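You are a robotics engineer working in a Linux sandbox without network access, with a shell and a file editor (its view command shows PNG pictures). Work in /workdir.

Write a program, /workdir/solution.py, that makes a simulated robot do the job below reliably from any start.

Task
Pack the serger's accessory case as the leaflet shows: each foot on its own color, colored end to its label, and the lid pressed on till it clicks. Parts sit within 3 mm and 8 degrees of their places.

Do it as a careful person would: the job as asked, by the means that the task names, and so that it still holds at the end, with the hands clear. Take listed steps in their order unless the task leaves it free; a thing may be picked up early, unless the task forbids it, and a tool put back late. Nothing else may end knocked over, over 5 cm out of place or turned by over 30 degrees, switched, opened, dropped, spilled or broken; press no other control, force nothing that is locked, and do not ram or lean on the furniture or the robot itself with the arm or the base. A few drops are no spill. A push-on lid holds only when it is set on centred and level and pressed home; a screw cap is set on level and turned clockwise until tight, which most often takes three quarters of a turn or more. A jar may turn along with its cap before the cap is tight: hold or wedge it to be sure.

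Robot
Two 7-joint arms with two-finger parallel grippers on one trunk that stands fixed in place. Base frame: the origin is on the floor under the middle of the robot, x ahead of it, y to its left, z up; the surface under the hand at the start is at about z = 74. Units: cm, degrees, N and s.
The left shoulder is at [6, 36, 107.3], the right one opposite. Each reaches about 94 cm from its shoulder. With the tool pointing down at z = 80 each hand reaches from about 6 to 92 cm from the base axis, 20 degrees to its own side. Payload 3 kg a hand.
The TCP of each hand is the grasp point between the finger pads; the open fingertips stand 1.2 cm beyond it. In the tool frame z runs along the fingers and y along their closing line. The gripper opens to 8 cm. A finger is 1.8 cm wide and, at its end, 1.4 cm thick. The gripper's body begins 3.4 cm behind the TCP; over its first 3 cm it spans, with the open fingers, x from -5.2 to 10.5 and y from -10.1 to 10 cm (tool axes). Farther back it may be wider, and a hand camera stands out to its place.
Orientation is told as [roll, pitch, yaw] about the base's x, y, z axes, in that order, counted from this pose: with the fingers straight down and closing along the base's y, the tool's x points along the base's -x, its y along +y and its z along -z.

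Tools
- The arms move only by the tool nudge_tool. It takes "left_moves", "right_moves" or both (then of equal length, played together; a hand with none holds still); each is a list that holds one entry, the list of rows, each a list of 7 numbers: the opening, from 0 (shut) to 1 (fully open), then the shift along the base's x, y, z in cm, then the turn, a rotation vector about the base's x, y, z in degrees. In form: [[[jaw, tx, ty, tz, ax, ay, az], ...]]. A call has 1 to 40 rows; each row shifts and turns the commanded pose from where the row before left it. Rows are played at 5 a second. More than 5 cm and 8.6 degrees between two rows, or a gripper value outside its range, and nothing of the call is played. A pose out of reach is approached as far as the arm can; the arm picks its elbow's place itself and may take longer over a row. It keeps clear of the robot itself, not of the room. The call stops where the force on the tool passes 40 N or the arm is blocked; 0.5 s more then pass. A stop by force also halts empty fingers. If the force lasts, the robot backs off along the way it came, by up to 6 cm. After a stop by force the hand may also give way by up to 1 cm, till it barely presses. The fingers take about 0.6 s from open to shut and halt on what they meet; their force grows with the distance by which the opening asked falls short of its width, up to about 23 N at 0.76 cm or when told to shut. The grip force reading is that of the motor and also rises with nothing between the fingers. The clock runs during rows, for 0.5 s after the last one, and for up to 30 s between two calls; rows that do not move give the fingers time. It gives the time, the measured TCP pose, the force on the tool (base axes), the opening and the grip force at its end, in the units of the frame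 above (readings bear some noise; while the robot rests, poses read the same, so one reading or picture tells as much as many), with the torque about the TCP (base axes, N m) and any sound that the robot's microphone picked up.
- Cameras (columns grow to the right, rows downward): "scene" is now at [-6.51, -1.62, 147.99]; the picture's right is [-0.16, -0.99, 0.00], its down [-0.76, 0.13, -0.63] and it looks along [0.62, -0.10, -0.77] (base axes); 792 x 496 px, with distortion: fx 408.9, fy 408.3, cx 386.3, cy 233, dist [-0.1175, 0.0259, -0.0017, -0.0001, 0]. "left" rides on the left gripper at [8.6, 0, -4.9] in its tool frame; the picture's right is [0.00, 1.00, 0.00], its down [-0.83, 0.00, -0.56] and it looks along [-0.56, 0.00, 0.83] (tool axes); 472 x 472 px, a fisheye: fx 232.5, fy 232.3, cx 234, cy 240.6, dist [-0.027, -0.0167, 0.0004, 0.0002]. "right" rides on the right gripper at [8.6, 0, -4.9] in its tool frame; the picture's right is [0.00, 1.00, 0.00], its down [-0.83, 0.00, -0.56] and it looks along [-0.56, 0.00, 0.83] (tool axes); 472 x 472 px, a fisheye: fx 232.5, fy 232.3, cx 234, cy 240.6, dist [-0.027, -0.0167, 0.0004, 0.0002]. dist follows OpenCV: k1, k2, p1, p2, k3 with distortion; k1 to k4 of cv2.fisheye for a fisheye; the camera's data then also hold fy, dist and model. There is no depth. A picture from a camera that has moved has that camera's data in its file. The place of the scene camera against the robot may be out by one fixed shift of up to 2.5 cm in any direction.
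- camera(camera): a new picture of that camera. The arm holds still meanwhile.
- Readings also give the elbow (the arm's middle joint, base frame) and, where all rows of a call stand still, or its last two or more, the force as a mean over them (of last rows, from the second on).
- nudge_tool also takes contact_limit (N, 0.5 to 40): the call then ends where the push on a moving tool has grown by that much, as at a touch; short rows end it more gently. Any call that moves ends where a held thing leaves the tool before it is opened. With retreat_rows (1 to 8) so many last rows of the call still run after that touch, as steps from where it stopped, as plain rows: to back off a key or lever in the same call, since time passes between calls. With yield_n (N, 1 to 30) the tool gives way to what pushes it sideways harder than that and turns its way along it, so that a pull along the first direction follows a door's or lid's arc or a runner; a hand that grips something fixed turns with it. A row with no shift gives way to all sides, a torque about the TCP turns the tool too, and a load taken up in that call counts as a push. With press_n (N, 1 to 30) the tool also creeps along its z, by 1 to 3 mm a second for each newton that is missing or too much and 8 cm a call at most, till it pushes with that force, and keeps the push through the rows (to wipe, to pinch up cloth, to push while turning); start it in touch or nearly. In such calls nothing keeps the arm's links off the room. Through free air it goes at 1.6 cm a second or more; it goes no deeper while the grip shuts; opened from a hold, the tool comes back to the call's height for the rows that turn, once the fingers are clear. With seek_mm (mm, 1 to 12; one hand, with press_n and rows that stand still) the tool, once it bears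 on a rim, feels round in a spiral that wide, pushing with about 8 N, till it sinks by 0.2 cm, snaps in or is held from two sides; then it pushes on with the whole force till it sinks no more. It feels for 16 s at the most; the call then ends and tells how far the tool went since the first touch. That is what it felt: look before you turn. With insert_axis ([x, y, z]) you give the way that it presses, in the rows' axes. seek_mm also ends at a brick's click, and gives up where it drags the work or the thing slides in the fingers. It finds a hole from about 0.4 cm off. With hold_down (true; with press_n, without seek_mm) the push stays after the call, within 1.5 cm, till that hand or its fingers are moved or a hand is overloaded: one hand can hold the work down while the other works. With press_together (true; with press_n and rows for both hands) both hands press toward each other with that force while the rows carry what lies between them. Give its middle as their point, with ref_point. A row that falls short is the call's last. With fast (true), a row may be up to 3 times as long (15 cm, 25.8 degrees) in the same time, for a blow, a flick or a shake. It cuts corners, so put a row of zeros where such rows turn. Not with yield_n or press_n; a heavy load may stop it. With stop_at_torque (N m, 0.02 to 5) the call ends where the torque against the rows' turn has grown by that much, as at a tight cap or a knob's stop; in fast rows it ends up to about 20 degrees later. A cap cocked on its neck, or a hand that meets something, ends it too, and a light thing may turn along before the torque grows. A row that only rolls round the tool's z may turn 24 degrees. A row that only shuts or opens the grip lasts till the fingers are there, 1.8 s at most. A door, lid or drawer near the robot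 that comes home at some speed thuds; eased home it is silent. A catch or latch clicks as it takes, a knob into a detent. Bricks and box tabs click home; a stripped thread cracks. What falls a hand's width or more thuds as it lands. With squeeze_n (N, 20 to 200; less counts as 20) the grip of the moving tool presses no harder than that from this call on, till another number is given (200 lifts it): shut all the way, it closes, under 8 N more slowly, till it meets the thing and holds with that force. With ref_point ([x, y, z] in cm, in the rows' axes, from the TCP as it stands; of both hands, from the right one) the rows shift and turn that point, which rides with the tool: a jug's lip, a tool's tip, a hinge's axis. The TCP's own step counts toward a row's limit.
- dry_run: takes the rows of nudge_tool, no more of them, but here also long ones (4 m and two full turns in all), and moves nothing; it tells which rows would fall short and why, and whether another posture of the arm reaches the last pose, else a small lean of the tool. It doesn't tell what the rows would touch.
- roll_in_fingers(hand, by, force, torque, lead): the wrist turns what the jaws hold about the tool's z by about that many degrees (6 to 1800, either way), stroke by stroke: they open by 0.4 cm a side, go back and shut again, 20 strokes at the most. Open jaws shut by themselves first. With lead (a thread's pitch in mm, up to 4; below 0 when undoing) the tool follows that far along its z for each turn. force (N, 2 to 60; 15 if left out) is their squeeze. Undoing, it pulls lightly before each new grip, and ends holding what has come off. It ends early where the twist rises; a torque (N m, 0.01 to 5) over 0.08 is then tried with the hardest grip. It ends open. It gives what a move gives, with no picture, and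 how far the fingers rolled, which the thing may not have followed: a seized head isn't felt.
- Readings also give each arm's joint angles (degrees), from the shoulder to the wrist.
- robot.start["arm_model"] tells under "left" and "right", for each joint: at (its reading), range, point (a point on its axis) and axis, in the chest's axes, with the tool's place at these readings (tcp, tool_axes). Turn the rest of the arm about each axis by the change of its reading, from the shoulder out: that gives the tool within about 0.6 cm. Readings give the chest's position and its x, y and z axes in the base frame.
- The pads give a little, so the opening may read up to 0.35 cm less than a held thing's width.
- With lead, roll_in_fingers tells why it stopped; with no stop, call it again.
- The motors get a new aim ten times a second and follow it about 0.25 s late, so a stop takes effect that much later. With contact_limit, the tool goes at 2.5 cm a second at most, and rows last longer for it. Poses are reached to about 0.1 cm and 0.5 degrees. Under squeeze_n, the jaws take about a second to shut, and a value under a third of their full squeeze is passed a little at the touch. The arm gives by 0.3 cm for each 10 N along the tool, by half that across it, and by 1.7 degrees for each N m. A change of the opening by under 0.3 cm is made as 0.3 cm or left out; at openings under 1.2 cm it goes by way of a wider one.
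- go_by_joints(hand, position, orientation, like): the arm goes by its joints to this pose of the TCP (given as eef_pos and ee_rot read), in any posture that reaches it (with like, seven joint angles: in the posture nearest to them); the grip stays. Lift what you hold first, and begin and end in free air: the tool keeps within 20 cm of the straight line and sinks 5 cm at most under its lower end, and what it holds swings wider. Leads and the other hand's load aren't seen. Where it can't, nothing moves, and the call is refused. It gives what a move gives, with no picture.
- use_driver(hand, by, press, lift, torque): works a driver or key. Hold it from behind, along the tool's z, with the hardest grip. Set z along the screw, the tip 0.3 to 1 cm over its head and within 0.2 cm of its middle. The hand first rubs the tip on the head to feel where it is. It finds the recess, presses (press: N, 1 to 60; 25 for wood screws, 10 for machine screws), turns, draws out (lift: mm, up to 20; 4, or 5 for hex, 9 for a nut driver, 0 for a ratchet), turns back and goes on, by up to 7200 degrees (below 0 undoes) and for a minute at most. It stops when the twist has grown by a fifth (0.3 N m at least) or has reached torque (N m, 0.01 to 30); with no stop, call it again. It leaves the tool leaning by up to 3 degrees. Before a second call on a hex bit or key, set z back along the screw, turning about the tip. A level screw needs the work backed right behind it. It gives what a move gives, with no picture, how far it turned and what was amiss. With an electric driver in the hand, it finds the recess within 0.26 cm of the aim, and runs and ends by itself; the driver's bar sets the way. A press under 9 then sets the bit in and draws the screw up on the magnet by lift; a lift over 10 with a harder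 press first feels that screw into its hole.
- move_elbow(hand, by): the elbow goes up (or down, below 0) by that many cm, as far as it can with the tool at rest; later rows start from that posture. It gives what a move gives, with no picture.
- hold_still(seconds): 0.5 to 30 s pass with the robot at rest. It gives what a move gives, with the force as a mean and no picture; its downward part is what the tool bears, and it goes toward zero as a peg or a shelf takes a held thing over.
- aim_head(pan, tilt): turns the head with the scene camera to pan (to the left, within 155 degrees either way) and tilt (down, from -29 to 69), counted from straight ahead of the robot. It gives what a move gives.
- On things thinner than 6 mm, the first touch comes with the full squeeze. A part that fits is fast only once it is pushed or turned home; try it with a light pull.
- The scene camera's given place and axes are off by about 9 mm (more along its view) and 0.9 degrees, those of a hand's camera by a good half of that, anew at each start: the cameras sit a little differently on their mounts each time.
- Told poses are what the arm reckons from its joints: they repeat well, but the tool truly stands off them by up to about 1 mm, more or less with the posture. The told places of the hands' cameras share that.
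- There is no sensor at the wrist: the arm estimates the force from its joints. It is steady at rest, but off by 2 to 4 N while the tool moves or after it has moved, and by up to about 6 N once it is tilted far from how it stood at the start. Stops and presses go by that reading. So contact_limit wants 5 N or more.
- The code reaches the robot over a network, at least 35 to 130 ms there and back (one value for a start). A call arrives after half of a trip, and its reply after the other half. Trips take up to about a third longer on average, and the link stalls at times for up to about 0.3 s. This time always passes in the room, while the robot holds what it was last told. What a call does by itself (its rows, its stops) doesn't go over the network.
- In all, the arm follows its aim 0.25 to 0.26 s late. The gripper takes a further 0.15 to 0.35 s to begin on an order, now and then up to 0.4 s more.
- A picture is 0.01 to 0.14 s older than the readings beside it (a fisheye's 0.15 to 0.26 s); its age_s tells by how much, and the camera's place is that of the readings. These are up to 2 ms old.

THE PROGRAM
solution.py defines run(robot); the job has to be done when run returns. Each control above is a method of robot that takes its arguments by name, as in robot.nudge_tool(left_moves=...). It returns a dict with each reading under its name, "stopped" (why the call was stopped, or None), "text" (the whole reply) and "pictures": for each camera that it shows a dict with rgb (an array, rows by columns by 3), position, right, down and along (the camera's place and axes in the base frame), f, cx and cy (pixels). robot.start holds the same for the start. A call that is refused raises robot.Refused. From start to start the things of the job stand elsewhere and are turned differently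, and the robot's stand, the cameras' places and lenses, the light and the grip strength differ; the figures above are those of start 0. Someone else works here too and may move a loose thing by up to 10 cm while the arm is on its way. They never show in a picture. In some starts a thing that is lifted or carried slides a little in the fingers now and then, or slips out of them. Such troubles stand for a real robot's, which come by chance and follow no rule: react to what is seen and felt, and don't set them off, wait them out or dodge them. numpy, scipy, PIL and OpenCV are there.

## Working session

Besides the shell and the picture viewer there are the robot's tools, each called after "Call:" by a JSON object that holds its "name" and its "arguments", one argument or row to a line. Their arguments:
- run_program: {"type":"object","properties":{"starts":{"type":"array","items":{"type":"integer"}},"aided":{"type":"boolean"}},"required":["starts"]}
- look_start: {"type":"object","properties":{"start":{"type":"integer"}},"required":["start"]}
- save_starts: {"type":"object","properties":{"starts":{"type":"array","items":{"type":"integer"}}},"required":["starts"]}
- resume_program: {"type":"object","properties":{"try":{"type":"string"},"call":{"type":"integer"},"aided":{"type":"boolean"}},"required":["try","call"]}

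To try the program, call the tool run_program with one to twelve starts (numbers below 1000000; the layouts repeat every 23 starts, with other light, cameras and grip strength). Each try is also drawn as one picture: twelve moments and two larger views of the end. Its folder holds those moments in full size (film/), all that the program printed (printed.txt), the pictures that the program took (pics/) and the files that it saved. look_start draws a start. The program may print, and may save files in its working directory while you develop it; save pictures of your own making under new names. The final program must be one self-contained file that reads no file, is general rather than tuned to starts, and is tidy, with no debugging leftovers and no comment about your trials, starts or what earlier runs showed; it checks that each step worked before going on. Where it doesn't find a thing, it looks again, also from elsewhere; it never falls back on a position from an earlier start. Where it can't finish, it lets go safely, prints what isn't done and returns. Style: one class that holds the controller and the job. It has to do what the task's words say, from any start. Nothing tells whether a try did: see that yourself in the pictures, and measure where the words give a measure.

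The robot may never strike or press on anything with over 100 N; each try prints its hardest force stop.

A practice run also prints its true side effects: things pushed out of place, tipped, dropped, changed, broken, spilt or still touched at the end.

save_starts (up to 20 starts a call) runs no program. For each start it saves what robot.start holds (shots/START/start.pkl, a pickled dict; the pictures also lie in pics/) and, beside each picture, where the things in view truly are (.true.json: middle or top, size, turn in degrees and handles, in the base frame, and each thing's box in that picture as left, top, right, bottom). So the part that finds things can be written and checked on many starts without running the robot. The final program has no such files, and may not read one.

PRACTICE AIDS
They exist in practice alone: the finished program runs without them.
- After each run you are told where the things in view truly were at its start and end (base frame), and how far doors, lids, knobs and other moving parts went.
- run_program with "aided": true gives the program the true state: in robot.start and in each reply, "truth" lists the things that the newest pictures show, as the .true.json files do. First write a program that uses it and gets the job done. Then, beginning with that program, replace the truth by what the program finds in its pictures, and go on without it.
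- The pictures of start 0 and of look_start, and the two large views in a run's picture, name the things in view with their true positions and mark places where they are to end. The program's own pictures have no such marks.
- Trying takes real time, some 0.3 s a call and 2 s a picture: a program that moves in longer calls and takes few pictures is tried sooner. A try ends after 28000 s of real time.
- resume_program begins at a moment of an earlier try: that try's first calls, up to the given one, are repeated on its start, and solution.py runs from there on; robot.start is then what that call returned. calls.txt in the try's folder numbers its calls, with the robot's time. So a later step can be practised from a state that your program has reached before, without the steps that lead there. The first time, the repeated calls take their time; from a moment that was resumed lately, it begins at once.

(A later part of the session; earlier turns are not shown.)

```bash
cd /workdir && cat src/c_vision.py
```

```text
# ------------------------------------------------------------------------------------------------ vision

MOUNT = pose_from_axes(Y, unit(np.array([-0.827, 0, -0.562])), unit(np.array([-0.562, 0, 0.827])), (8.6, 0, -4.88))


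# Per material: its hue as log(red / green) and log(blue / green), the spread along and across that hue,
# and its log brightness with that one's spread.
SHADES = {'table': (0.16, -0.24, 0.06, 0.02, 4.5, 0.45), 'mat': (-0.3, -0.09, 0.05, 0.05, 3.6, 0.6),
          'wood': (0.23, -0.34, 0.07, 0.025, 4.7, 0.45), 'felt': (0.05, 0.0, 0.05, 0.05, 3.6, 0.45),
          'white': (0.0, -0.01, 0.04, 0.04, 4.6, 0.45), 'steel': (0.0, -0.03, 0.09, 0.08, 4.3, 0.55),
          'black': (0.02, -0.03, 0.12, 0.07, 2.8, 0.5), 'cream': (0.1, -0.42, 0.08, 0.03, 4.4, 0.55),
          'brass': (0.27, -1.1, 0.27, 0.13, 4.1, 0.7), 'pink': (0.54, 0.23, 0.06, 0.04, 4.5, 0.6),
          'red': (1.05, -0.06, 0.3, 0.09, 4.2, 0.8), 'orange': (0.67, -0.73, 0.26, 0.13, 4.3, 0.8),
          'yellow': (0.29, -1.27, 0.38, 0.09, 4.3, 0.7), 'green': (-0.7, -0.64, 0.26, 0.09, 3.6, 0.8),
          'blue': (-0.38, 0.62, 0.21, 0.09, 3.9, 0.8), 'purple': (0.35, 0.69, 0.23, 0.06, 3.7, 0.8)}
ON_GROUND = (0.5, 0.5, 0.02, 0.1, 0.1, 4)
USUAL_TINT = np.array([0.07, -0.12])


def view_of(picture, mount, tint):
    """A hand camera's picture, with the tool's pose at that moment and the calibrated camera pose."""
    axes = Rotation.from_matrix(np.column_stack([picture['right'], picture['down'], picture['along']])).as_matrix()
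    tool = pose_from_axes(*axes.T, picture['position']) @ inv(MOUNT)
    rgb = np.asarray(picture['rgb'], np.float32)
    logs = np.log(cv2.GaussianBlur(rgb, (0, 0), 0.8) / np.exp(np.float32([tint[0], 0, tint[1]])) + 1.5)
    centre = np.array([picture['cx'], picture['cy']])
    rows, columns = np.indices(rgb.shape[:2])
    return Record(light=cv2.GaussianBlur((rgb / 255) ** 2.2, (0, 0), 0.6), brightness=logs.max(-1),
                  hue=logs[..., ::2] - logs[..., 1:2], likelihoods={}, backdrop={},
                  usable=((np.hypot(columns - centre[0], rows - centre[1]) < 222) & (rows < 375)).astype(np.uint8),
                  tool=tool, camera=tool @ mount, focus=np.array([picture['f'], picture['fy']]), centre=centre,
                  lens=np.r_[np.asarray(picture['dist'])[::-1], 1])


def project(view, points, camera=None):
    local = carry(inv(view.camera if camera is None else camera), points)
    off_axis = np.hypot(local[..., 0], local[..., 1]) + 1e-9
    bend = np.minimum(np.arctan2(off_axis, local[..., 2]), 1.4)
    return local[..., :2] * (bend * np.polyval(view.lens, bend * bend) / off_axis)[..., None] * view.focus + view.centre


def rays_of(view, pixels):
    flat = (pixels - view.centre) / view.focus
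    bend = radius = norm(flat, axis=-1, keepdims=True) + 1e-9
    for _ in range(5):
        bend = radius / np.polyval(view.lens, bend * bend)
    return np.concatenate([flat * np.sin(bend) / radius, np.cos(bend)], -1) @ view.camera[:3, :3].T


def sample(image, pixels):
    """The image's values at an array of pixel places."""
    rows = np.asarray(pixels, np.float32).reshape(-1, pixels.shape[-2], 2)
    values = cv2.remap(image, rows, None, cv2.INTER_LINEAR)
    return values.reshape(pixels.shape[:-1] + image.shape[2:])


def silhouette(view, bodies):
    """The pixels that show convex bodies, each given by its corners, with a rim round them."""
    covered = np.zeros_like(view.usable)
    for corners in bodies:
        points = (corners[:, None] + corners).reshape(-1, 3) / 2
        points = points[carry(inv(view.camera), points)[:, 2] > 0]
        if len(points):
            cv2.fillConvexPoly(covered, cv2.convexHull(project(view, points).round().astype(np.int32)), 1)
    return cv2.dilate(covered, np.ones((7, 7), np.uint8))


def screened(view, things):
    """The view without the pixels that show these models at these poses."""
    bodies = [carry(pose, rings.reshape(-1, 3)) for model, pose in things for _, rings in model.solids]
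    return Record(**{**vars(view), 'usable': view.usable & ~silhouette(view, bodies)})


def without_floor(view, mat):
    """The view without what lies beyond the table's near edge."""
    rays = rays_of(view, np.dstack(np.indices(view.usable.shape)[::-1]))
    inward = np.cross(carry(mat, X * WORK_AREA[0, 0]) - view.camera[:3, 3], mat[:3, 1])
    return Record(**{**vars(view), 'usable': view.usable & (rays @ inward > 0)})


def against_case(view, case):
    """The view, told where the case's own colours are, so that they do not pass for parts."""
    backdrop = {name: silhouette(view, [carry(case, rings[1]) for material, rings in CASE.solids if material == name])
                for name in set(CASE.materials) - {'wood'}}
    return Record(**{**vars(view), 'backdrop': {name: mask for name, mask in backdrop.items() if mask.any()}})


def likelihood(view, material):
    if material not in view.likelihoods:
        *hue, along, across, brightness, spread = SHADES[material]
        way = unit(np.array(hue))
        offsets = (view.hue - np.float32(hue)) @ np.float32([way, (-way[1], way[0])]).T
        variances = np.float32([along, across]) ** 2 + np.exp(-2 * view.brightness)[..., None]
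        view.likelihoods[material] = ((1 + (offsets ** 2 / variances).sum(-1) / 8) ** -5 / np.sqrt(variances.prod(-1))
                                      * np.exp(-((view.brightness - brightness) / spread) ** 2 / 2))
    return view.likelihoods[material]


def evidence(view, material):
    """Per pixel, from -1 to 1: whether it shows this material rather than the table, the mat or the case."""
    own = likelihood(view, material)
    rivals = {'table', 'mat', 'wood'} | ({'black', 'white'} if material in ('black', 'white') else set())
    other = 0.3 + sum(likelihood(view, name) for name in rivals - {material})
    other = other + sum(likelihood(view, name) * mask for name, mask in view.backdrop.items())
    verdict = (own - other) / (own + other)
    return (0.4 * verdict + 0.2 if material == 'steel' else verdict) * view.usable


def support(model, poses, view, maps):
    """For a stack of poses: the area (square cm) by which the picture speaks for each, and the area in sight."""
    eyes = carry(inv(poses), view.camera[None, :3, 3])
    sight = (eyes - model.skin).astype(np.float32)
    distances = norm(sight, axis=-1)
    areas = np.maximum((sight * model.facets).sum(-1), 0) * (distances.mean() / distances) ** 2 / distances
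    ways, which = np.unique(np.round(unit(eyes[:, 0]) * 3), axis=0, return_inverse=True)
    areas *= np.array([exposed(model, tuple(way)) for way in ways])[which.ravel()]
    pixels = project(view, carry(poses, model.skin))
    total = sum((sample(maps[name], pixels[:, model.paint == name]) * areas[:, model.paint == name]).sum(1)
                for name in maps)
    return total, (sample(view.usable, pixels) * areas).sum(1)


def evidence_maps(model, view):
    return {name: evidence(view, name) for name in set(model.paint)}


def agreement(model, pose, views):
    """From -1 to 1: how well the views show the model at this pose. What is out of sight counts for nothing."""
    total, area = np.sum([support(model, pose[None], view, evidence_maps(model, view)) for view in views], (0, 2))
    return total / (area + 1)


def climb(worth, spread, rounds=7, count=160):
    """The step of the highest worth, by drawing ever closer around the best draws."""
    random, step, spread = np.random.default_rng(0), np.zeros(len(spread)), np.array(spread, float)
    for _ in range(rounds):
        draws = np.vstack([step, step + random.normal(size=(count, len(step))) * spread])
        best = draws[np.argsort(-worth(draws))[:count // 8]]
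        step, spread = best.mean(0), 0.7 * best.std(0) + 0.3 * spread
    return step


def patches(view, material, height):
    """Middles of the patches of a material, taken to lie at this height, with their areas; largest first."""
    mask = cv2.morphologyEx((evidence(view, material) > 0.2).astype(np.uint8), cv2.MORPH_OPEN, np.ones((2, 2)))
    _, _, stats, middles = cv2.connectedComponentsWithStats(mask)
    rays, eye = rays_of(view, middles[1:]), view.camera[:3, 3]
    depths = (height - eye[2]) / np.minimum(rays[:, 2], -1e-3)
    areas = stats[1:, 4] * (depths / view.focus[0]) ** 2
    return [(eye + rays[i] * depths[i], areas[i]) for i in np.argsort(-areas) if rays[i, 2] < -0.4]


def search(thing, place, views, supports):
    """The pose that best explains a patch of the thing's mark near a place, and what speaks for that pose."""
    model, maps = thing.model, [evidence_maps(thing.model, view) for view in views]

    def worth(poses):
        return np.mean([support(model, poses, view, known)[0] for view, known in zip(views, maps)], 0)

    def varied(start, steps):
        poses = moved(start, np.c_[steps[:, :2], 0 * steps[:, 0]], steps[:, 2:])
        return settled(model, moved(poses, start[:3, :3] @ mark - poses[:, :3, :3] @ mark), supports)

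    mark, slack, results = model.skin[model.paint == thing.mark].mean(0), 0.3 + 0.08 * model.high[0], []
    for roll, doubt in thing.rests:
        starts = pose_of(turn=np.outer(np.arange(0, 360, 15), Z)) @ pose_of(turn=X * roll)
        starts = settled(model, moved(starts, place - starts[:, :3, :3] @ mark), supports)
        sight = place - views[0].camera[:3, 3]
        starts = settled(model, moved(starts, np.outer(carry(starts, mark[None])[:, 0, 2] - place[2], sight / sight[2])),
                         supports)
        first = worth(starts)
        rival = np.argmax(np.where(starts[:, :3, 0] @ starts[first.argmax(), :3, 0] < 0.5, first, -np.inf))
        for start in starts[[first.argmax(), rival]]:
            def tilt_worth(steps):
                return worth(varied(start, steps)) - 0.015 * norm(steps[:, 2:4], axis=1)
            step = climb(tilt_worth, (slack, slack, thing.tilt, thing.tilt, 12))[None]
            results.append((tilt_worth(step)[0] - doubt, varied(start, step)[0]))
    return max(results, key=lambda result: result[0])


def find_mat(views, near):
    maps = [evidence_maps(MAT, view) for view in views]

    def placed(steps):
        return pose_of(np.r_[near[:2], TABLE_TOP] + steps * (1, 1, 0), steps * Z)

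    step = climb(lambda steps: sum(support(MAT, placed(steps), view, known)[0] for view, known in zip(views, maps)),
                 (8, 8, 5), rounds=9, count=64)
    return fit(MAT, placed(step), views, ON_GROUND, reaches=(8, 5, 3, 2))


def find_leaflet(views, mat):
    """The leaflet's pose, from the white foot of its front page with bare table round it; None if there is none."""
    maps = [{'white': white, 'bare': -white} for white in (evidence(view, 'white') for view in views)]

    def placed(steps):
        return mat @ pose_of(X * (MAT.high[0] + 5) + steps * (1, 1, 0), steps * Z)

    def counted(steps):
        return sum(np.array(support(LEAFLET_FOOT, placed(steps), view, known)) for view, known in zip(views, maps))

    step = climb(lambda steps: counted(steps)[0], (3, 12, 4), rounds=10)
    total, area = counted(step[None])[:, 0]
    return fit(LEAFLET, placed(step), views, ON_GROUND, reaches=(5, 3, 2)) if total > 0.5 * area else None


def find_edges(model, pose, view, reach):
    """Model points on visible edges, each with the edge's normal in the picture and where it was found."""
    eye, points = view.camera[:3, 3], carry(pose, model.edges)
    pixels = project(view, points)
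    normals = unit(project(view, carry(pose, model.edges + 0.01 * model.tangents)) - pixels)[:, ::-1] * (1, -1)
    (depth_a, face_a), (depth_b, face_b) = [cast(model, pose, eye, rays_of(view, pixels + side * normals))
                                            for side in (-0.6, 0.6)]
    depth_a, depth_b = np.minimum(depth_a, 1e3), np.minimum(depth_b, 1e3)
    outline = abs(depth_a - depth_b) > 0.6
    seam = model.materials[model.owner[face_a]] != model.materials[model.owner[face_b]]
    crease = (model.planes[face_a, :3] * model.planes[face_b, :3]).sum(1) < 0.7
    on_surface = abs(np.minimum(depth_a, depth_b) - norm(points - eye, axis=1)) < 0.25
    keep = np.flatnonzero(on_surface & (outline | seam | crease) & (sample(view.usable, pixels) > 0))
    steps = np.arange(-reach - 1.5, reach + 1.6, 0.5)
    lines = pixels[keep, None] + normals[keep, None] * steps[:, None]
    if not len(keep):
        return Record(points=points[:0], normals=normals[:0], found=pixels[:0], weights=np.zeros(0))
    profile = sample(view.light, lines)
    slope = norm(profile[:, 2:] - profile[:, :-2], axis=-1)
    before, middle, after = slope[:, :-2], slope[:, 1:-1], slope[:, 2:]
    peaks = np.where((middle >= before) & (middle > after), middle, 0)
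    best = (peaks * np.exp(-(steps[2:-2] / reach) ** 2)).argmax(1)
    before, peak, after = [values[np.arange(len(keep)), best] for values in (before, peaks, after)]
    offset = steps[2:-2][best] + 0.25 * np.clip((after - before) / (2 * peak - before - after + 1e-9), -1, 1)
    return Record(points=model.edges[keep], normals=normals[keep], found=pixels[keep] + normals[keep] * offset[:, None],
                  weights=np.minimum(2 * peak / (profile.mean((1, 2)) + 0.01), 1) * np.where((outline | seam)[keep], 1, 0.6))


def edge_gaps(edges, pose, view, camera=None):
    return ((project(view, carry(pose, edges.points), camera) - edges.found) * edges.normals).sum(1)


def descend(gaps_of, weights, step, spread, reach):
    """Gauss-Newton steps on edge gaps, heedless of mistaken edges and held near zero by the spread."""
    for _ in range(3):
        gaps = gaps_of(step)
        slopes = np.array([gaps_of(step + nudge) - gaps for nudge in np.eye(len(step)) * 1e-3]) / 1e-3
        weighted = slopes * weights ** 2 / (1 + (gaps * 4 / reach) ** 2)
        step = step - np.linalg.solve(weighted @ slopes.T + np.diag(spread ** -2.0), weighted @ gaps + step / spread ** 2)
    return step


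def fit(model, pose, views, spread, anchor=None, reaches=(5, 4, 3, 2, 2)):
    """Fits a pose to edges. It is held near the anchor by a spread for each of the anchor's own six axes."""
    anchor = pose if anchor is None else anchor

    def gaps_of(step):
        trial = anchor @ pose_of(step[:3], step[3:])
        return np.concatenate([edge_gaps(edges, trial, view) for edges, view in zip(found, views)])

    for reach in reaches:
        found = [find_edges(model, pose, view, reach) for view in views]
        step = descend(gaps_of, np.concatenate([edges.weights for edges in found]),
                       np.r_[change(np.eye(4), inv(anchor) @ pose)], np.array(spread, float), reach)
        pose = anchor @ pose_of(step[:3], step[3:])
    return pose


def calibrate(views, mount, case, reaches=(16, 12, 9, 9, 6, 6, 4, 3, 2, 2)):
    """Fits the camera's place on the hand and the case's place on the mat to several views of the case."""
    def varied(step):
        return mount @ pose_of(step[:3], step[3:6]), moved(case, (*step[6:8], 0), Z * step[8])

    def gaps_of(step):
        new_mount, new_case = varied(step)
        return np.concatenate([edge_gaps(edges, new_case, view, view.tool @ new_mount)
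                               for edges, view in zip(found, views)])

    for reach in reaches:
        found = [find_edges(CASE, case, view, reach) for view in views]
        weights = np.concatenate([edges.weights for edges in found])
        mount, case = varied(descend(gaps_of, weights, np.zeros(9), np.ones(9), reach))
        for view in views:
            view.camera = view.tool @ mount
    return mount, case


def sharpness(model, pose, view):
    """From 0 to 1: the share of the model's visible edges that the picture shows just where they should be."""
    edges = find_edges(model, pose, view, 3)
    return (np.minimum(3 * edges.weights, 1) * (abs(edge_gaps(edges, pose, view)) < 1)).sum() / (len(edges.weights) + 5)


def tint_of(views, case):
    """The colour cast that is left in these views of the case's wood."""
    points, hues = carry(case, CASE.skin[(CASE.paint == 'wood') & (CASE.skin[:, 2] > 1.9)]), []
    for view in views:
        pixels = project(view, points)
        hues.append(sample(view.hue, pixels)[sample(view.usable, pixels) > 0])
    return np.median(np.vstack(hues), 0) - (0.22, -0.33)


def find_case(views):
    """The case's rough pose in views from high up, or None."""
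    results = [search(EMPTY_CASE, place, [view], [(MAT, pose_of((*place[:2], TABLE_TOP)))])
               for view in views for place, area in patches(view, EMPTY_CASE.mark, TABLE_TOP + 2.9)[:8]
               if 1 < area < 16 and 30 < place[0] < 100 and abs(place[1]) < 40]
    worth, pose = max(results, key=lambda result: result[0], default=(0, None))
    return pose if worth > 12 else None


def nearest_views(views, place, count):
    """The views that show a place best."""
    def flaw(view):
        pixel = project(view, place[None])
        return norm(view.camera[:3, 3] - place) + norm(pixel - view.centre) / 20 + 100 * (sample(view.usable, pixel)[0] == 0)
    return sorted(views, key=flaw)[:count]


def lies_level(model, pose, supports):
    """Whether the middle of the model is borne by the highest ground under it."""
    middle = carry(pose, (model.low + model.high) / 2)
    corners = carry(pose, model.corners)
    return ground_under(supports, (corners + middle) / 2).min() == ground_under(supports, corners).max()


def locate(thing, place, views, supports):
    """The thing's pose near a place and how much speaks for it. If it lies level, the first view's edges refine it."""
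    worth, pose = search(thing, place, views, supports)
    upward = abs(pose[2, :3]).argmax()
    middle = carry(pose, (thing.model.low + thing.model.high) / 2)
    turn = turn_between(pose[:3, upward] * np.sign(pose[2, upward]), Z)
    flat = settled(thing.model, (pose_of(middle, turn) @ pose_of(-middle) @ pose)[None], supports)[0]
    if lies_level(thing.model, flat, supports):
        vertical = np.arange(3) == upward
        pose = fit(thing.outline, flat, views[:1], np.r_[np.where(vertical, 0.02, 0.4), np.where(vertical, 5, 0.1)])
    return Record(pose=pose, worth=worth)


def in_work_area(points, mat, margin=0.0):
    local = carry(inv(mat), points)[..., :2]
    return ((local > WORK_AREA[0] + margin) & (local < WORK_AREA[1] - margin)).all(-1)


def spot(thing, views, mat, supports):
    """The likeliest sighting of a thing anywhere in these views, or None."""
    places, height = [], TABLE_TOP + 0.5 + thing.model.skin[thing.model.paint == thing.mark, 2].mean()
    size = norm(thing.model.facets[thing.model.paint == thing.mark], axis=1).sum() / 4
    seen = [(place, area) for view in views for place, area in patches(view, thing.mark, height)
            if 0.1 < area / size < 4 and in_work_area(place, mat)]
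    for place, _ in sorted(seen, key=lambda patch: abs(np.log(patch[1] / size))):
        if all(norm(place - other) > 3 for other in places):
            places.append(place)
    return max((locate(thing, place, nearest_views(views, place, 2), supports) for place in places[:5]),
               key=lambda sighting: sighting.worth, default=None)
```

```bash
cd /workdir && cat src/d_planning.py
```

```text
# ---------------------------------------------------------------------------------------------- planning

SIDES = {'left': 1, 'right': -1}
PARKING = {'left': (42, 40, 102), 'right': (40, -52, 102)}
PITCH_RANGE = (-27, 45)
APPROACH = 5.0
# The least height of the tool on long ways: it clears loose things wherever they may have been moved.
CRUISE = 83.0


def shoulder(hand):
    return np.array([6, 36 * SIDES[hand], 107.3])


def upright(yaw, pitch=0.0, roll=0.0, place=(0, 0, 0)):
    """Tool poses with the fingers down: rolled, then pitched about their closing line. Pitch lifts the camera."""
    turns = [pose_of(turn=np.multiply.outer(amount, axis)) for amount, axis in ((yaw, Z), (roll, X), (pitch + 180, Y))]
    return pose_of(place) @ turns[0] @ turns[1] @ turns[2]


def posture(hand, tools):
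    """The arm's stretch from shoulder to wrist and its bearing, the tool's swing from upright and the sideways part of
    that, the wrist's bend, its twist from the middle of its range, and the distance from the other, parked hand."""
    axis = tools[..., :3, 2]
    arm = tools[..., :3, 3] - 20.7 * axis - shoulder(hand)
    wrist = arm - 8.8 * unit(arm - (arm * axis).sum(-1, keepdims=True) * axis)
    stretch, outward, swing = norm(wrist, axis=-1), unit(arm * (1, 1, 0)), turn_between(-Z, axis)
    slope = np.arcsin(unit(wrist)[..., 2:]) - np.arccos(np.minimum(stretch / 78.6 + 6.07 / stretch, 1))[..., None] - 0.21
    yaw = heading(-(pose_of(turn=-swing) @ tools)[..., :3, 0])
    gap = tools[..., :2, 3] - next(place[:2] for other, place in PARKING.items() if other != hand)
    return Record(stretch=stretch, bearing=heading(arm), swing=swing, lean=abs((swing * outward).sum(-1)),
                  apart=np.minimum(norm(gap, axis=-1), norm(gap - 26 * axis[..., :2], axis=-1)),
                  bend=angle(outward * np.cos(slope) + Z * np.sin(slope), axis),
                  twist=((yaw - heading(arm)) * SIDES[hand] + 225) % 360 - 180)


def strain(hand, tools, longest=71.0):
    """A cost for coming near the arm's limits; infinite beyond them."""
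    arm = posture(hand, tools)
    spare = 164 - abs(arm.twist)
    cost = (0.3 * np.maximum(arm.stretch - 68, 0) + 0.15 * np.maximum(31 - arm.stretch, 0)
            + 0.025 * np.maximum(45 - spare + arm.lean * 30 / np.maximum(arm.bend, 20), 0)
            + 0.04 * np.maximum(25 - arm.bend, 0))
    within = (arm.stretch > 24) & (arm.stretch < longest) & (spare > 8) & (arm.apart > 26)
    return np.where(within & (tools[..., 1, 3] * SIDES[hand] > -26), cost, np.inf)


def between(hand, start, goal):
    """Tool poses, a row apart, on the straight way to the goal. The wrist turns the way that it can."""
    first, last = posture(hand, start), posture(hand, goal)

    def poses(count):
        shares = np.linspace(0, 1, count + 1)
        swung = pose_of(start[:3, 3] + np.outer(shares, goal[:3, 3] - start[:3, 3]),
                        first.swing + np.outer(shares, last.swing - first.swing))
        twists = first.twist + shares * (last.twist - first.twist)
        return swung @ upright(posture(hand, swung @ upright(0.0)).bearing + (twists - 45) * SIDES[hand])

    trial = poses(20)
    shifts, turns = change(trial[:-1], trial[1:])
    return poses(int(20 * max(norm(shifts, axis=1).max() / 4.4, norm(turns, axis=1).max() / 8)) + 1)[1:]


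def room(points, obstacles):
    """For each set of points: how far it stays from the table and the obstacles, up to 2 cm."""
    gaps = np.minimum(points[..., 2] - TABLE_TOP, 2)
    low, high = points.min((0, 1)) - 2, points.max((0, 1)) + 2
    for model, pose in obstacles:
        corners = carry(pose, model.corners)
        if (corners.max(0) > low).all() and (corners.min(0) < high).all():
            near = ((points > corners.min(0) - 2) & (points < corners.max(0) + 2)).all(-1)
            gaps[near] = np.minimum(gaps[near], clearance(model, pose, points[near]))
    return gaps.min(-1)


def finger_points(tools, openings):
    side = FINGER.edges + np.multiply.outer(np.broadcast_to(openings, len(tools)) / 2, Y)[:, None]
    return carry(tools, np.concatenate([side, side * (1, -1, 1)], 1))


def hand_room(tools, openings, obstacles):
    """The room round the hand; its body needs more of it than the fingers do."""
    return np.minimum(room(finger_points(tools, openings), obstacles), room(carry(tools, HAND.edges), obstacles) - 0.4)


def tightness(gaps, least, ample):
    return np.where(gaps < least, np.inf, np.maximum(ample - gaps, 0) / ample)


def best_first(costs, *penalties):
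    """Indices from the lowest cost up. The penalties take long to reckon, so they are added a batch at a time."""
    order = np.argsort(costs)[:np.isfinite(costs).sum()]
    for start in range(0, len(order), 150):
        chosen = order[start:start + 150]
        totals = costs[chosen]
        for penalty in penalties:
            if len(chosen):
                totals = totals + penalty(chosen)
                chosen, totals = chosen[np.isfinite(totals)], totals[np.isfinite(totals)]
        yield from chosen[np.argsort(totals)]


def route(hand, start, goal, opening, load, obstacles):
    """A path with room all along it: straight if it can be, else over the top. None if there is none."""
    def gaps(tools):
        spare = hand_room(tools, opening, obstacles)
        if load:
            spare = np.minimum(spare, room(carry(tools @ load.held, load.thing.model.edges[::3]), obstacles))
        return spare

    ends = gaps(np.array([start, goal]))
    low, high = sorted((start[2, 3], goal[2, 3]))
    detours = [[moved(end, (-back, 0, max(high, CRUISE) + rise - end[2, 3])) for end in (start, goal)]
               for back, rise in sorted(product((0, 6, 14), (0, 2, 5, 9, 15)), key=sum)]
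    for detour in [[]] * int(low > CRUISE - 0.1 or norm((goal - start)[:2, 3]) < 12) + detours:
        corners = [start, *detour, goal]
        legs = [between(hand, a, b) for a, b in zip(corners, corners[1:])]
        path = np.concatenate([poses for leg in legs for poses in (leg, leg[-1:])])
        halfway = moved(path[:-1], *[part / 2 for part in change(path[:-1], path[1:])])
        checked = np.concatenate([path, halfway])
        needed = np.min([ends[i] - 0.1 + norm(checked[:, :3, 3] - end[:3, 3], axis=1) / 5
                         for i, end in enumerate((start, goal))], 0)
        arm = posture(hand, checked)
        if arm.stretch.max() < 71.8 and arm.apart.min() > 23 and (gaps(checked) > np.minimum(needed, 1.2)).all():
            return path
    return None


def outlook(hand, tool, likeness, point, distance, obstacles):
    """A tool pose, turned much like the given one, from which the camera looks down on a point; None if there is none."""
    twist, pitch, bend, extra = combinations(range(-135, 136, 15), (0, -20, 15, 30), (-24, -12, 0, 10), (0, 3, 7))
    tools = upright(heading(point - shoulder(hand)) + (twist - 45) * SIDES[hand], pitch)
    sights = (tools @ MOUNT @ pose_of(turn=np.outer(-bend, X)))[:, :3, 2]
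    tools = moved(tools, point - sights * (distance + extra)[:, None] - (tools @ MOUNT)[:, :3, 3])
    costs = (strain(hand, tools) + likeness * abs(twist - posture(hand, tool).twist) / 200 + abs(twist - 45) / 400
             + abs(pitch) / 60 + np.maximum(angle(sights, -Z) - 22, 0) / 15 + abs(bend + 12) / 80 + extra / 6)
    return next((tools[i] for i in best_first(costs, lambda chosen: tightness(
        hand_room(tools[chosen], 8, obstacles), 1.2, 1.2))), None)


def side_view(hand, tool, obstacles):
    """The tool's pose turned by about a quarter round the vertical, or None if there is no room for that."""
    turn, back = combinations((90, -90, 65, -65), (0, 3))
    tools = moved(tool, np.outer(back, unit(shoulder(hand) - tool[:3, 3])), np.outer(turn, Z))
    costs = strain(hand, tools) + abs(abs(turn) - 90) / 25 + back / 3 + tightness(hand_room(tools, 8, obstacles), 1.2, 1.2)
    return tools[costs.argmin()] if np.isfinite(costs.min()) else None


def backed_off(tools, distance):
    """The tool poses, drawn up as steeply as the pads' plane allows."""
    closing = tools[..., :3, 1]
    return moved(tools, distance * unit(Z - closing * closing[..., 2:]))


def square_grips(thing):
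    """Grips across a flat-lying thing that leave the fingertips room to put it into its pocket."""
    side, play, spin, pitch, along = combinations((1, -1), (2.4, 1.2, 0.6), thing.spins, (-20, -10, 0, 10, 20),
                                                  thing.grips[:3])
    none = 0 * side
    return Record(side=side, play=play, spin=spin, pitch=pitch, along=along, axis=np.ones(len(side), int), skew=none,
                  roll=none, shift=none, reach=0.15,
                  costs=abs(pitch) / 25 + 0.8 * abs(along - thing.grips[0]) + 0.5 / play)


def free_grips(thing, pose, random, count=40000):
    """Grips drawn at random: also by the ends, askew, tilted or off centre."""
    axis = random.choice(np.flatnonzero(abs(pose[2, :3]) < 0.7), count)
    skew, roll, shift = random.uniform(-1, 1, (3, count)) ** 3 * [np.where(axis, 75, 18), [16] * count, [3] * count]
    pitch, play = random.uniform(*PITCH_RANGE, count), random.choice((2.4, 1.2, 0.6), count)
    along = np.where(axis, random.choice(thing.grips, count), 0)
    return Record(side=random.choice((1, -1), count), play=play, spin=0 * play, pitch=pitch, along=along, axis=axis,
                  skew=skew, roll=roll, shift=shift, reach=0.5,
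                  costs=(abs(pitch) / 60 + abs(along - thing.grips[0]) / 4 + 0.5 / play + abs(skew) / 25 + abs(roll) / 30
                         + abs(shift) / 3 + 0.6 * (axis == 0)))


def grasps(thing, pose, supports, grips):
    """For each grip: the tool's pose, its opening, and the thing's pose in the fingers once they have turned it square."""
    poses = pose @ pose_of(turn=np.outer(grips.spin, Z))
    across = grips.side[:, None] * poses[np.arange(len(poses)), :3, grips.axis]
    middle = carry(poses, (np.outer(grips.along, X) + thing.grip_height * Z)[:, None])[:, 0]
    tools = upright(heading(across) - 90 + grips.skew, grips.pitch, grips.roll)
    tools = moved(tools, middle - 0.85 * tools[:, :3, 2] + 0.75 * tools[:, 2, :1] * tools[:, :3, 0])
    lowest = carry(tools, [(-0.9, 0, 1.22), (0.9, 0, 1.22)])[..., 2].min(1)
    tools = moved(tools, np.outer(middle[:, 2] - grips.reach - lowest, Z))

    def span(places):
        points = carry((inv(tools) @ places).astype(np.float32), outline)
        inside = np.where(abs(points[..., 0]) < 1.3, points[..., 1], 0)
        return inside.min(1), inside.max(1)

    outline = np.vstack([thing.model.corners, thing.model.edges]).astype(np.float32)
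    outline = outline[outline[:, 2] > thing.grip_height - 0.65]
    outline = outline[np.unique(np.round(outline / (0.4, 0.2, 0.7)), axis=0, return_index=True)[1]]
    squared = pose_of(middle, turn_between(across, tools[:, :3, 1])) @ pose_of(-middle) @ poses
    (low, high), (first, last) = span(poses), span(squared)
    openings = np.minimum(high - low + grips.play + 2 * abs(grips.shift), 8)
    held = pose_of(np.outer(-(first + last) / 2, Y)) @ inv(tools) @ squared
    tools = tools @ pose_of(np.outer((low + high) / 2 + grips.shift, Y))

    tips = carry(tools, np.stack([np.c_[x + 0 * openings, sign * (openings / 2 + y), 1.22 + 0 * openings]
                                  for x, y, sign in product((-1.1, 1.1), (-0.2, 1.6), (-1, 1))], 1))
    raised = np.maximum(0.2 - (tips[..., 2] - ground_under(supports, tips)).min(1), 0)
    lifts = pose_of(np.outer(raised, Z))
    costs = grips.costs + 4 * abs(across[:, 2] - tools[:, 2, 1]) + np.where(raised < 0.55, 3 * raised, np.inf)
    return Record(tools=lifts @ tools, openings=openings, widths=last - first, held=inv(lifts @ tools) @ tools @ held,
                  sweeping=abs(grips.skew) / 10 + abs(grips.shift) > 0.5, costs=costs)


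def levelling_pitch(held):
    """The pitch of the tool that brings a held thing nearest to upright, and how far off that leaves it."""
    up = held[..., :3, 2]
    pitch = np.clip(np.degrees(np.arctan2(up[..., 0], -up[..., 2])), *PITCH_RANGE)
    return pitch, angle((upright(0.0, pitch) @ held)[..., :3, 2], Z)


def pick_penalties(thing, pose, options, obstacles):
    """Costs for a lack of room on the way down to a grasp, and for what the thing sweeps as the fingers move it."""
    def descent(distance):
        return lambda chosen: tightness(hand_room(backed_off(options.tools[chosen], distance), options.openings[chosen],
                                                  [*obstacles, (thing.model, pose)]), 0.08, 0.4) / 2

    def sweep(chosen):
        points = thing.model.edges[::3]
        before = room(carry(pose[None], points) + 0.4 * Z, obstacles)
        after = room(carry(options.tools[chosen] @ options.held[chosen], points) + 0.4 * Z, obstacles)
        return np.where(options.sweeping[chosen] & (after < np.minimum(before, 0.1) - 0.1), np.inf, 0)

    return [descent(0), sweep, descent(1), descent(2.5), descent(APPROACH)]


def resting_place(hand, thing, held, opening, origin, seat, supports, obstacles):
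    """A tool pose that sets a held thing down as upright as it can, on a free level place from which it can be seated."""
    x, y, yaw = combinations(range(40, 80, 3), range(-28, 37, 4), range(0, 360, 20))
    mat, tools = supports[0][1], upright(yaw, levelling_pitch(held)[0] + 0 * yaw)
    tools = moved(tools, np.c_[x, y, TABLE_TOP + 0 * x] - (tools @ held)[:, :3, 3])
    rests = pose_of((tools @ held)[:, :3, 3], np.outer(heading((tools @ held)[:, :3, 0]), Z))
    grips = upright(np.array([0.0, 180.0]), place=Z * (thing.grip_height + 1))
    onward = np.min([strain(other, rests @ grip, 69) + np.minimum(strain(other, seat @ grip), 4)
                     for other in SIDES for grip in grips], 0)
    costs = (strain(hand, tools) + 2 * np.minimum(onward, 5) + np.maximum(abs(x - 54) - 10, 0) / 20
             + np.hypot(x - origin[0], y - origin[1]) / 60 + angle(rests[:, :3, 0], seat[:3, 0]) / 200)
    margin = thing.model.high[:2] + np.clip(13 - thing.model.high[:2].max(), 0, 3)
    plot = np.array([(*(margin * shares), 0) for shares in product(np.linspace(-1, 1, 7), repeat=2)])

    def free_and_level(chosen):
        points = carry(rests[chosen], plot)
        ground = ground_under(supports, points)
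        lowest = np.minimum(carry(tools[chosen] @ held, thing.model.corners)[..., 2].min(1) - 0.1,
                            finger_points(tools[chosen], opening)[..., 2].min(1) - 0.25)
        tools[chosen, 2, 3] += ground.max(1) - lowest
        points[..., 2] = ground + 1
        usable = (np.ptp(ground, axis=1) == 0) & (ground.max(1) < TABLE_TOP + 1) & in_work_area(points, mat, 3).all(1)
        return np.where(usable, tightness(room(points, obstacles), 0.8, 0.8), np.inf)

    def roomy(chosen):
        later = np.min([room(carry(rests[chosen] @ grip, HAND.edges), obstacles) for grip in grips], 0)
        return tightness(hand_room(tools[chosen], opening, obstacles), 0.1, 0.2) + tightness(later, 1, 2)

    return next((tools[i] for i in best_first(costs, free_and_level, roomy)), None)


def plans(thing, pose, seat, supports, obstacles, active, tool, failures):
    """Plans to take a thing to its seat, best first; then plans to put it where that will be possible.
    Earlier failures shuffle the order, so that the same grip is not tried over and over."""
    random = np.random.default_rng(failures)
    ready = (thing is LID or pose[2, 2] > 0.9995 and pose[2, 3] < TABLE_TOP + 1.5) and failures % 5 < 4
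    for direct in (True, False, False, False)[not ready:]:
        options = grasps(thing, pose, supports, square_grips(thing) if direct else free_grips(thing, pose, random))
        count, goals = len(options.costs), seat @ inv(options.held)
        costs = np.concatenate([options.costs + strain(hand, options.tools, 71.0 if direct else 71.6)
                                + (strain(hand, goals, 70.3) if direct else levelling_pitch(options.held)[1] / 8)
                                + (angle(options.tools[:, :3, 0], tool[:3, 0]) / 400 if hand == active else 0.8)
                                + random.uniform(0, 0.4 * min(failures, 3), count) for hand in SIDES])
        penalties = pick_penalties(thing, pose, options, obstacles)
        if direct:
            penalties.append(lambda chosen: tightness(hand_room(moved(goals[chosen], 0.3 * Z), options.widths[chosen] + 0.3,
                                                                obstacles), -0.1, 0.3))
        ranked = best_first(costs, *[lambda chosen, penalty=penalty: penalty(chosen % count) for penalty in penalties])
        for i in islice(ranked, 10):
            hand, i = list(SIDES)[i // count], i % count
            goal = goals[i] if direct else resting_place(hand, thing, options.held[i], min(options.widths[i] + 1.5, 8),
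                                                         pose[:3, 3], seat, supports, obstacles)
            if goal is not None:
                yield Record(thing=thing, hand=hand, direct=direct, grasp=options.tools[i], opening=options.openings[i],
                             width=options.widths[i], held=options.held[i], goal=goal)
```

```bash
cd /workdir && cat src/e_packer.py
```

```text
# ----------------------------------------------------------------------------------------------- the job

ATTEMPTS = 12
ROUNDS = 3
# Roll, pitch and yaw of the views from which a hand's camera is calibrated.
CALIBRATION_VIEWS = [(0, 0, 70), (25, 0, 20), (-22, 0, 20), (0, 22, -40), (0, -18, -80), (0, 0, -140), (0, 0, 0)]
# Places to look at, from the mat's middle, so that all of the work area is seen.
SURVEY = [(15, -30), (-3, -30), (-24, -30), (-24, -8), (15, -8), (15, 14), (15, 38), (-3, 38), (-24, 38), (-24, 14), (-3, 14)]
# Places, along and across a seat, at which a load is tried one after the other.
PROBES = [(0, 0), (0.14, 0), (-0.14, 0), (0, 0.12), (0, -0.12), (0.3, 0), (-0.3, 0),
          (0.14, 0.12), (-0.14, 0.12), (-0.14, -0.12), (0.14, -0.12)]


class Packer:
    """Finds the parts, seats them one by one and presses the lid on. A step that fails raises RuntimeError."""

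    def __init__(self, robot):
        self.robot, self.reading, self.hand = robot, robot.start, 'right'
        self.hands = {}
        for hand in SIDES:
            told = view_of(robot.start['pictures'][hand], MOUNT, USUAL_TINT).tool
            self.hands[hand] = Record(mount=MOUNT, tint=USUAL_TINT, opening=8.0, aim=told,
                                      offset=told[:3, 3] - robot.start[hand + '_eef_pos'])
        self.mat = self.case = self.leaflet = self.load = self.trouble = None
        self.poses, self.packed, self.sounds, self.failures = {}, [], [], 0

    # What is known

    @property
    def arm(self):
        return self.hands[self.hand]

    def tool(self):
        turn = Rotation.from_euler('xyz', self.reading[self.hand + '_ee_rot'], degrees=True).as_rotvec(degrees=True)
        return pose_of(self.reading[self.hand + '_eef_pos'] + self.arm.offset, turn) @ upright(0.0)

    def width(self):
        return self.reading[self.hand + '_grip_width']

    def push(self):
        return self.reading.get(self.hand + '_mean force', self.reading[self.hand + '_wrist_force'])[2]

    def supports(self):
        return [(MAT, self.mat), (CASE_BLOCK, self.case)]

    def others(self, thing=None):
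        """The parts and the lid, except for one of them, each with its pose."""
        poses = {**self.poses, **{name: self.case @ THINGS[name].seat for name in self.packed}}
        return [(THINGS[name], pose) for name, pose in poses.items() if THINGS[name] is not thing]

    def obstacles(self, thing=None):
        if self.mat is None:
            return []
        leaflet = (LEAFLET_ROW, self.mat) if self.leaflet is None else (LEAFLET, self.leaflet)
        return [*self.supports(), (SURROUNDS, self.mat), leaflet, *[(other.model, pose) for other, pose in self.others(thing)]]

    def uncluttered(self, view, thing=None):
        """The view without the leaflet and the loose things other than this one."""
        leaflet = [] if self.leaflet is None else [(LEAFLET, self.leaflet)]
        return screened(view, [(other.outline, pose) for other, pose in self.others(thing)] + leaflet)

    def cleared(self, view, thing):
        """The view without anything that is known and might pass for this thing."""
        view = self.uncluttered(view, thing)
        return screened(view, [(CASE_BLOCK, self.case)]) if thing is LID else against_case(view, self.case)

    # Moving

    def rows(self, path):
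        shifts, turns = change(np.concatenate([self.arm.aim[None], path[:-1]]), path)
        return {self.hand + '_moves': [np.c_[np.full(len(path), self.arm.opening / 8), shifts, turns].tolist()]}

    def play(self, path, still=0, **options):
        """Moves along a path and then rests for some rows. Tells whether nothing stopped the hand."""
        path = np.concatenate([path, path[-1:].repeat(still, 0)])
        for start in range(0, len(path), 40):
            self.reading = self.robot.nudge_tool(**self.rows(path[start:start + 40]), **options)
            self.arm.aim = path[:start + 40][-1]
            shift, turn = change(self.arm.aim, self.tool())
            stopped = self.reading['stopped'] or 'out of reach' in self.reading['text'] or norm(shift) > 2.5 or norm(turn) > 6
            if stopped:
                self.arm.aim = self.tool()
            if self.reading.get('heard'):
                self.sounds.append(self.reading['heard'])
            if self.load and self.width() < 0.4:
                self.poses[self.load.thing.name], self.load = self.tool() @ self.load.held, None
                raise RuntimeError('it slipped from the fingers')
            if stopped:
                return False
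        return True

    def glide(self, goal, still=0, **options):
        return self.play(between(self.hand, self.arm.aim, goal), still, **options)

    def rise(self, height):
        self.glide(backed_off(self.arm.aim, height))

    def travel(self, goal, still=0):
        """Goes round all obstacles to a pose. After a long rest there, the aim is drawn toward what the arm reads."""
        thing = self.load and self.load.thing
        path = route(self.hand, self.arm.aim, goal, self.arm.opening or self.width(), self.load, self.obstacles(thing))
        if path is None or not self.play(path, still):
            raise RuntimeError('the way is blocked')
        if still > 2:
            self.arm.aim = moved(goal, *[0.4 * error for error in change(goal, self.tool())])

    def set_jaws(self, opening):
        self.arm.opening = min(opening, 8)
        self.play(self.arm.aim[None])

    def park(self):
        self.travel(upright(0.0, place=PARKING[self.hand]))

    def use(self, hand):
        if hand != self.hand:
            self.park()
            self.hand = hand

    def can_follow(self, *goals):
        legs = [between(self.hand, a, b) for a, b in zip((self.arm.aim, *goals), goals)]
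        try:
            reply = self.robot.dry_run(**self.rows(np.concatenate([leg[(len(leg) - 1) % 5::5] for leg in legs])))
        except self.robot.Refused:
            return False
        return not any(key.endswith('would fall short') for key in reply)

    # Looking

    def picture(self):
        return view_of(self.robot.camera(camera=self.hand)['pictures'][self.hand], self.arm.mount, self.arm.tint)

    def look(self):
        view = self.picture()
        return screened(view if self.mat is None else without_floor(view, self.mat), fingers(view.tool, self.width()))

    def look_at(self, point, distance, grasp=None):
        """A view of a point. It is taken from a pose like the grasp, if one is given, so that the camera's errors
        cancel when the thing is put down; otherwise by whichever hand has it easier."""
        if not self.load:
            if grasp is None and (norm((point - shoulder(self.hand))[:2]) > 80 or point[1] * SIDES[self.hand] < -12):
                self.use(min(SIDES, key=lambda hand: norm(point - shoulder(hand))))
            self.arm.opening = 8.0
        like, likeness = (self.arm.aim, 1) if grasp is None else (grasp, 3)
        goal = outlook(self.hand, like, likeness, point, distance + 4 * bool(self.load), self.obstacles())
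        if goal is None:
            raise RuntimeError('there is no view of it')
        self.travel(goal, still=1 if grasp is None else 3)
        return self.look()

    def get_bearings(self):
        """Finds the case and the mat roughly, from high up with both hands."""
        self.mat = None
        for forward, height in ((48, 100), (56, 104), (42, 104)):
            views = []
            for hand, side in SIDES.items():
                self.hand = hand
                self.glide(upright(0.0, place=(forward, 21 * side, height)), still=1)
                views.append(self.look())
            self.case = find_case(views)
            if self.case is not None:
                self.mat = find_mat(views, self.case[:3, 3])
                self.hand = 'left'
                self.use('right')
                return
        raise RuntimeError('the case is not to be seen')

    def calibrate_camera(self):
        """Finds where the camera of the hand in use sits on it, and its colour cast, from views of the case."""
        views, middle, side = [], carry(self.case, Z * 2), SIDES[self.hand]
        back, up = combinations(range(0, 25, 2), range(0, 9, 2))
        shifts = np.outer(back, unit((shoulder(self.hand) - middle) * (1, 1, 0))) + np.outer(up, Z)
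        for roll, pitch, yaw in CALIBRATION_VIEWS:
            tool = upright(heading(middle - shoulder(self.hand)) + yaw * side, pitch, roll * side)
            tools = pose_of(shifts + middle - carry(tool @ MOUNT, Z * 21)) @ tool
            usable = np.isfinite(strain(self.hand, tools, 70)) & (hand_room(tools, 8, self.obstacles()) > 1.5)
            usable &= tools[:, 2, 3] > TABLE_TOP + 9.5
            if usable.any():
                self.travel(tools[np.where(usable, back + up, np.inf).argmin()], still=2)
                views.append(self.look())
        mount, case = calibrate(views, self.arm.mount, self.case)
        if len(views) < 5 or min(sharpness(CASE, case, view) for view in views) < 0.3:
            raise RuntimeError('the views of the case do not agree')
        self.arm.mount, self.arm.tint, self.case = mount, self.arm.tint + tint_of(views, case), case

    def survey(self):
        """Looks over the work area and notes where the mat, the leaflet and all loose things are."""
        places = carry(self.mat, [(x, y, 1) for x, y in SURVEY])
        views = [self.look_at(place, 24) for place in places[::1 if self.hand == 'right' else -1]]
        self.mat = find_mat(views, self.mat[:3, 3])
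        self.leaflet = find_leaflet(views, self.mat)
        self.poses = {}
        for thing in sorted(THINGS.values(), key=lambda thing: -thing.model.high[0]):
            if thing.name not in self.packed:
                self.note(thing, spot(thing, [self.cleared(view, thing) for view in views], self.mat, self.supports()))

    def note(self, thing, sighting):
        """Keeps a sighting if it is convincing, and tells whether it is."""
        convincing = sighting is not None and sighting.worth > 1.5
        if convincing:
            self.poses[thing.name] = sighting.pose
        return convincing

    def find_case_again(self):
        for distance in (26, 32):
            view = self.look_at(self.case[:3, 3], distance)
            case = find_case([view])
            if case is not None:
                self.case = fit(CASE, case, [self.uncluttered(view)], ON_GROUND, reaches=(9, 6, 4, 3, 2))
                return
        raise RuntimeError('the case is not to be seen')

    def refit_case(self, view):
        """The case's pose as one close view has it, which also becomes its noted place; None if it has been moved."""
        case = fit(CASE, self.case, [view], (0.5, 0.5, 0.2, 1, 1, 3), reaches=(10, 7, 5, 3, 2, 2))
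        if sharpness(CASE, case, view) < 0.3:
            return None
        self.case = pose_of(np.r_[case[:2, 3], self.case[2, 3]], Z * heading(case[:3, 0]))
        return case

    def hunt(self, thing):
        """Finds a thing again: first round where it last was, then everywhere."""
        last = self.poses.pop(thing.name, None)
        if last is not None:
            view = self.look_at(np.r_[last[:2, 3], TABLE_TOP + 1.5], 24)
            if self.note(thing, spot(thing, [self.cleared(view, thing)], self.mat, self.supports())):
                return
        self.find_case_again()
        self.survey()
        if thing.name not in self.poses:
            raise RuntimeError('it is not to be seen')

    def sight(self, thing, views):
        """Notes how a thing lies near its noted place, and tells whether the last view shows it there."""
        views = [self.cleared(view, thing) for view in views]
        mark = carry(self.poses[thing.name], thing.model.skin[thing.model.paint == thing.mark].mean(0))
        near = [place for place, area in patches(views[0], thing.mark, mark[2]) if area > 0.4 and norm(place - mark) < 3.5]
        sighting = locate(thing, near[0] if near else mark, views, self.supports())
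        return agreement(thing.model, sighting.pose, views[-1:]) > 0.05 and self.note(thing, sighting)

    def measure_load(self):
        """Measures, in one picture, the case and how the load sits in the fingers. Returns the tool's goal, or None
        if the case has been moved."""
        view, thing = self.picture(), self.load.thing
        loaded = view.tool @ self.load.held
        behind = screened(view, [(thing.outline, loaded), *fingers(view.tool, self.width())])
        case = self.refit_case(self.uncluttered(behind, thing))
        if case is None:
            return None
        self.load.held = inv(view.tool) @ fit(thing.outline, loaded, [view], (0.01, 0.15, 0.01, 0.05, 0.05, 0.05))
        seat = case @ thing.seat
        return pose_of((*seat[:2, 3], self.case[2, 3] + thing.seat[2, 3]), Z * heading(seat[:3, 0])) @ inv(self.load.held)

    def is_seated(self, thing, views):
        return True

    def check_seat(self, thing):
        """Looks at a part that has just been let go, along it and from the side, and tells whether it is seated."""
        self.arm.opening = 8.0
        self.play(self.arm.aim[None], still=2)
        views, side = [self.look()], side_view(self.hand, self.arm.aim, self.obstacles())
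        if side is not None:
            self.travel(side, still=2)
            views.append(self.look())
        return self.is_seated(thing, views)

    def inspect(self):
        """Looks into the case and takes any part that is not in its place off the list of packed ones."""
        views = [self.look_at(carry(self.case, (x, 0, 2)), 17) for x in (-6, 6)]
        for name in list(self.packed):
            thing = THINGS[name]
            if not self.is_seated(thing, [views[int(thing.seat[0, 3] > 0)]]):
                self.packed.remove(name)
                self.poses[name] = self.case @ thing.seat
        return True

    # Handling

    def choose_plan(self, thing):
        """The best plan that the arm can follow, or None. Its hand is taken into use."""
        for plan in plans(thing, self.poses[thing.name], self.case @ thing.seat, self.supports(), self.obstacles(thing),
                          self.hand, self.arm.aim, self.failures):
            self.use(plan.hand)
            above = backed_off(plan.grasp, APPROACH)
            if self.can_follow(above, plan.grasp, above, moved(plan.goal, thing.hover * Z), plan.goal):
                return plan
        return None

    def approach(self, thing):
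        """Brings a hand over the thing, looking twice on the way. Returns the plan, or None if it must begin anew."""
        plan, views = self.choose_plan(thing), []
        views.append(self.look_at(carry(self.poses[thing.name], Z * thing.grip_height), 15, plan and plan.grasp))
        for last in (False, True):
            if not self.sight(thing, views):
                return self.hunt(thing)
            hand, plan = self.hand, self.choose_plan(thing)
            if plan is None:
                raise RuntimeError('there is no way to grip it')
            if plan.hand != hand:
                return None
            self.arm.opening = plan.opening
            self.travel(backed_off(plan.grasp, APPROACH), still=0 if last else 3)
            if not last:
                views.append(self.look())
        return plan

    def pick(self, plan):
        if not self.glide(plan.grasp, still=3, contact_limit=10):
            raise RuntimeError('the fingers met something')
        held = inv(self.tool()) @ plan.grasp @ plan.held
        held[:3, :3], held[1, 3] = plan.held[:3, :3], plan.held[1, 3]
        self.set_jaws(0)
        if self.width() < 0.6 or plan.direct and abs(self.width() - plan.width) > 0.45:
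            self.set_jaws(plan.opening)
            raise RuntimeError('the grip missed')
        self.load = Record(thing=plan.thing, held=held)
        self.rise(APPROACH)

    def let_go(self, play):
        self.poses[self.load.thing.name], self.load = self.tool() @ self.load.held, None
        self.set_jaws(self.width() + play)
        self.rise(APPROACH)

    def set_down(self, goal=None):
        """Puts the load down on a free place."""
        thing = self.load.thing
        if goal is None:
            goal = resting_place(self.hand, thing, self.load.held, min(self.width() + 1.5, 8), self.arm.aim[:3, 3],
                                 self.case @ thing.seat, self.supports(), self.obstacles(thing))
        if goal is None:
            raise RuntimeError('there is no free place')
        self.travel(moved(goal, thing.hover * Z))
        self.glide(goal, contact_limit=8)
        self.let_go(1.5)

    def press(self, goal, height):
        """Slowly takes the aim to a height over the goal. Returns the height at which the tool stays."""
        heights = np.linspace(self.arm.aim[2, 3] - goal[2, 3], height, 5)[1:]
        self.play(moved(goal, np.outer(heights, Z)), still=2)
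        return self.tool()[2, 3] - goal[2, 3]

    def bring_over_seat(self):
        """Carries the load over its seat and returns the tool's pose for seating it."""
        thing = self.load.thing
        for _ in range(3):
            self.travel(moved(self.case @ thing.seat @ inv(self.load.held), thing.hover * Z), still=3)
            goal = self.measure_load()
            if goal is None:
                self.find_case_again()
            elif norm((goal - self.arm.aim)[:2, 3]) < 1:
                return goal
        raise RuntimeError('its place is not to be made out')

    def lower_into_seat(self, goal):
        """Feels lightly for the seat round the goal, then presses the load to the seat's floor. Returns the tool's
        pose there."""
        depth = self.load.thing.depth
        for offset in PROBES:
            trial = moved(goal, (goal @ self.load.held)[:3, :2] @ offset)
            above = moved(trial, (depth + 0.5) * Z)
            if not self.glide(above, still=2, contact_limit=10):
                break
            if self.press(trial, depth - 0.3) < depth - 0.15 and self.press_home(trial):
                return trial
            self.glide(above)
        raise RuntimeError('it does not go into its place')

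    def press_home(self, goal):
        """Presses the load to the floor of its seat, and the lid on till it clicks. Tells whether it went home."""
        self.sounds = []
        down = self.press(goal, -0.6) < 0.4 * self.load.thing.depth
        if self.load.thing is not LID:
            return down
        while down and not self.sounds and self.push() < 31 and self.arm.aim[2, 3] > goal[2, 3] - 2.2:
            self.press(goal, self.arm.aim[2, 3] - goal[2, 3] - 0.2)
        return bool(self.sounds)

    def attempt(self, thing):
        """One go at seating a thing, or at putting it where the next go can. Tells whether it is seated."""
        plan = self.approach(thing) if thing.name in self.poses else self.hunt(thing)
        if plan is None:
            return False
        self.pick(plan)
        if not plan.direct:
            self.set_down(plan.goal)
            return False
        goal = self.lower_into_seat(self.bring_over_seat())
        self.press(goal, self.tool()[2, 3] - goal[2, 3] - 0.05)
        self.let_go(1.5 if thing is LID else 0.55)
        if thing is LID or self.check_seat(thing):
            self.packed.append(thing.name)
        return thing.name in self.packed

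    # The job

    def get_clear(self):
        """Gets the hand up and empty, however a failed step has left it."""
        if self.arm.aim[2, 3] < CRUISE - 2:
            self.rise(CRUISE - self.arm.aim[2, 3])
        if self.load:
            self.rise(2)
            self.set_down()

    def persist(self, step, *arguments):
        """Repeats a step till it tells that it is done or the attempts are used up. Tells whether it is done."""
        self.failures = 0
        for _ in range(ATTEMPTS):
            try:
                self.get_clear()
                if step(*arguments):
                    return True
            except (RuntimeError, self.robot.Refused) as trouble:
                self.trouble, self.failures = trouble, self.failures + 1
        return False

    def set_up(self):
        self.get_bearings()
        self.calibrate_camera()
        self.use('left')
        self.calibrate_camera()
        self.survey()
        return True

    def pack(self):
        """Seats the parts in the leaflet's order and, once all are seen in their places, the lid."""
        for _ in range(ROUNDS):
            for thing in PARTS:
                if thing.name not in self.packed:
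                    self.persist(self.attempt, thing)
            if self.persist(self.inspect) and len(self.packed) == len(PARTS) and self.persist(self.attempt, LID):
                return

    def withdraw(self):
        self.park()
        return True

    def do_job(self):
        if self.persist(self.set_up):
            self.pack()
        self.persist(self.withdraw)
        missing = [name for name in THINGS if name not in self.packed]
        print(f'Not done: {", ".join(missing)} (last trouble: {self.trouble}).' if missing else 'The case is packed and shut.')


def run(robot):
    Packer(robot).do_job()
```

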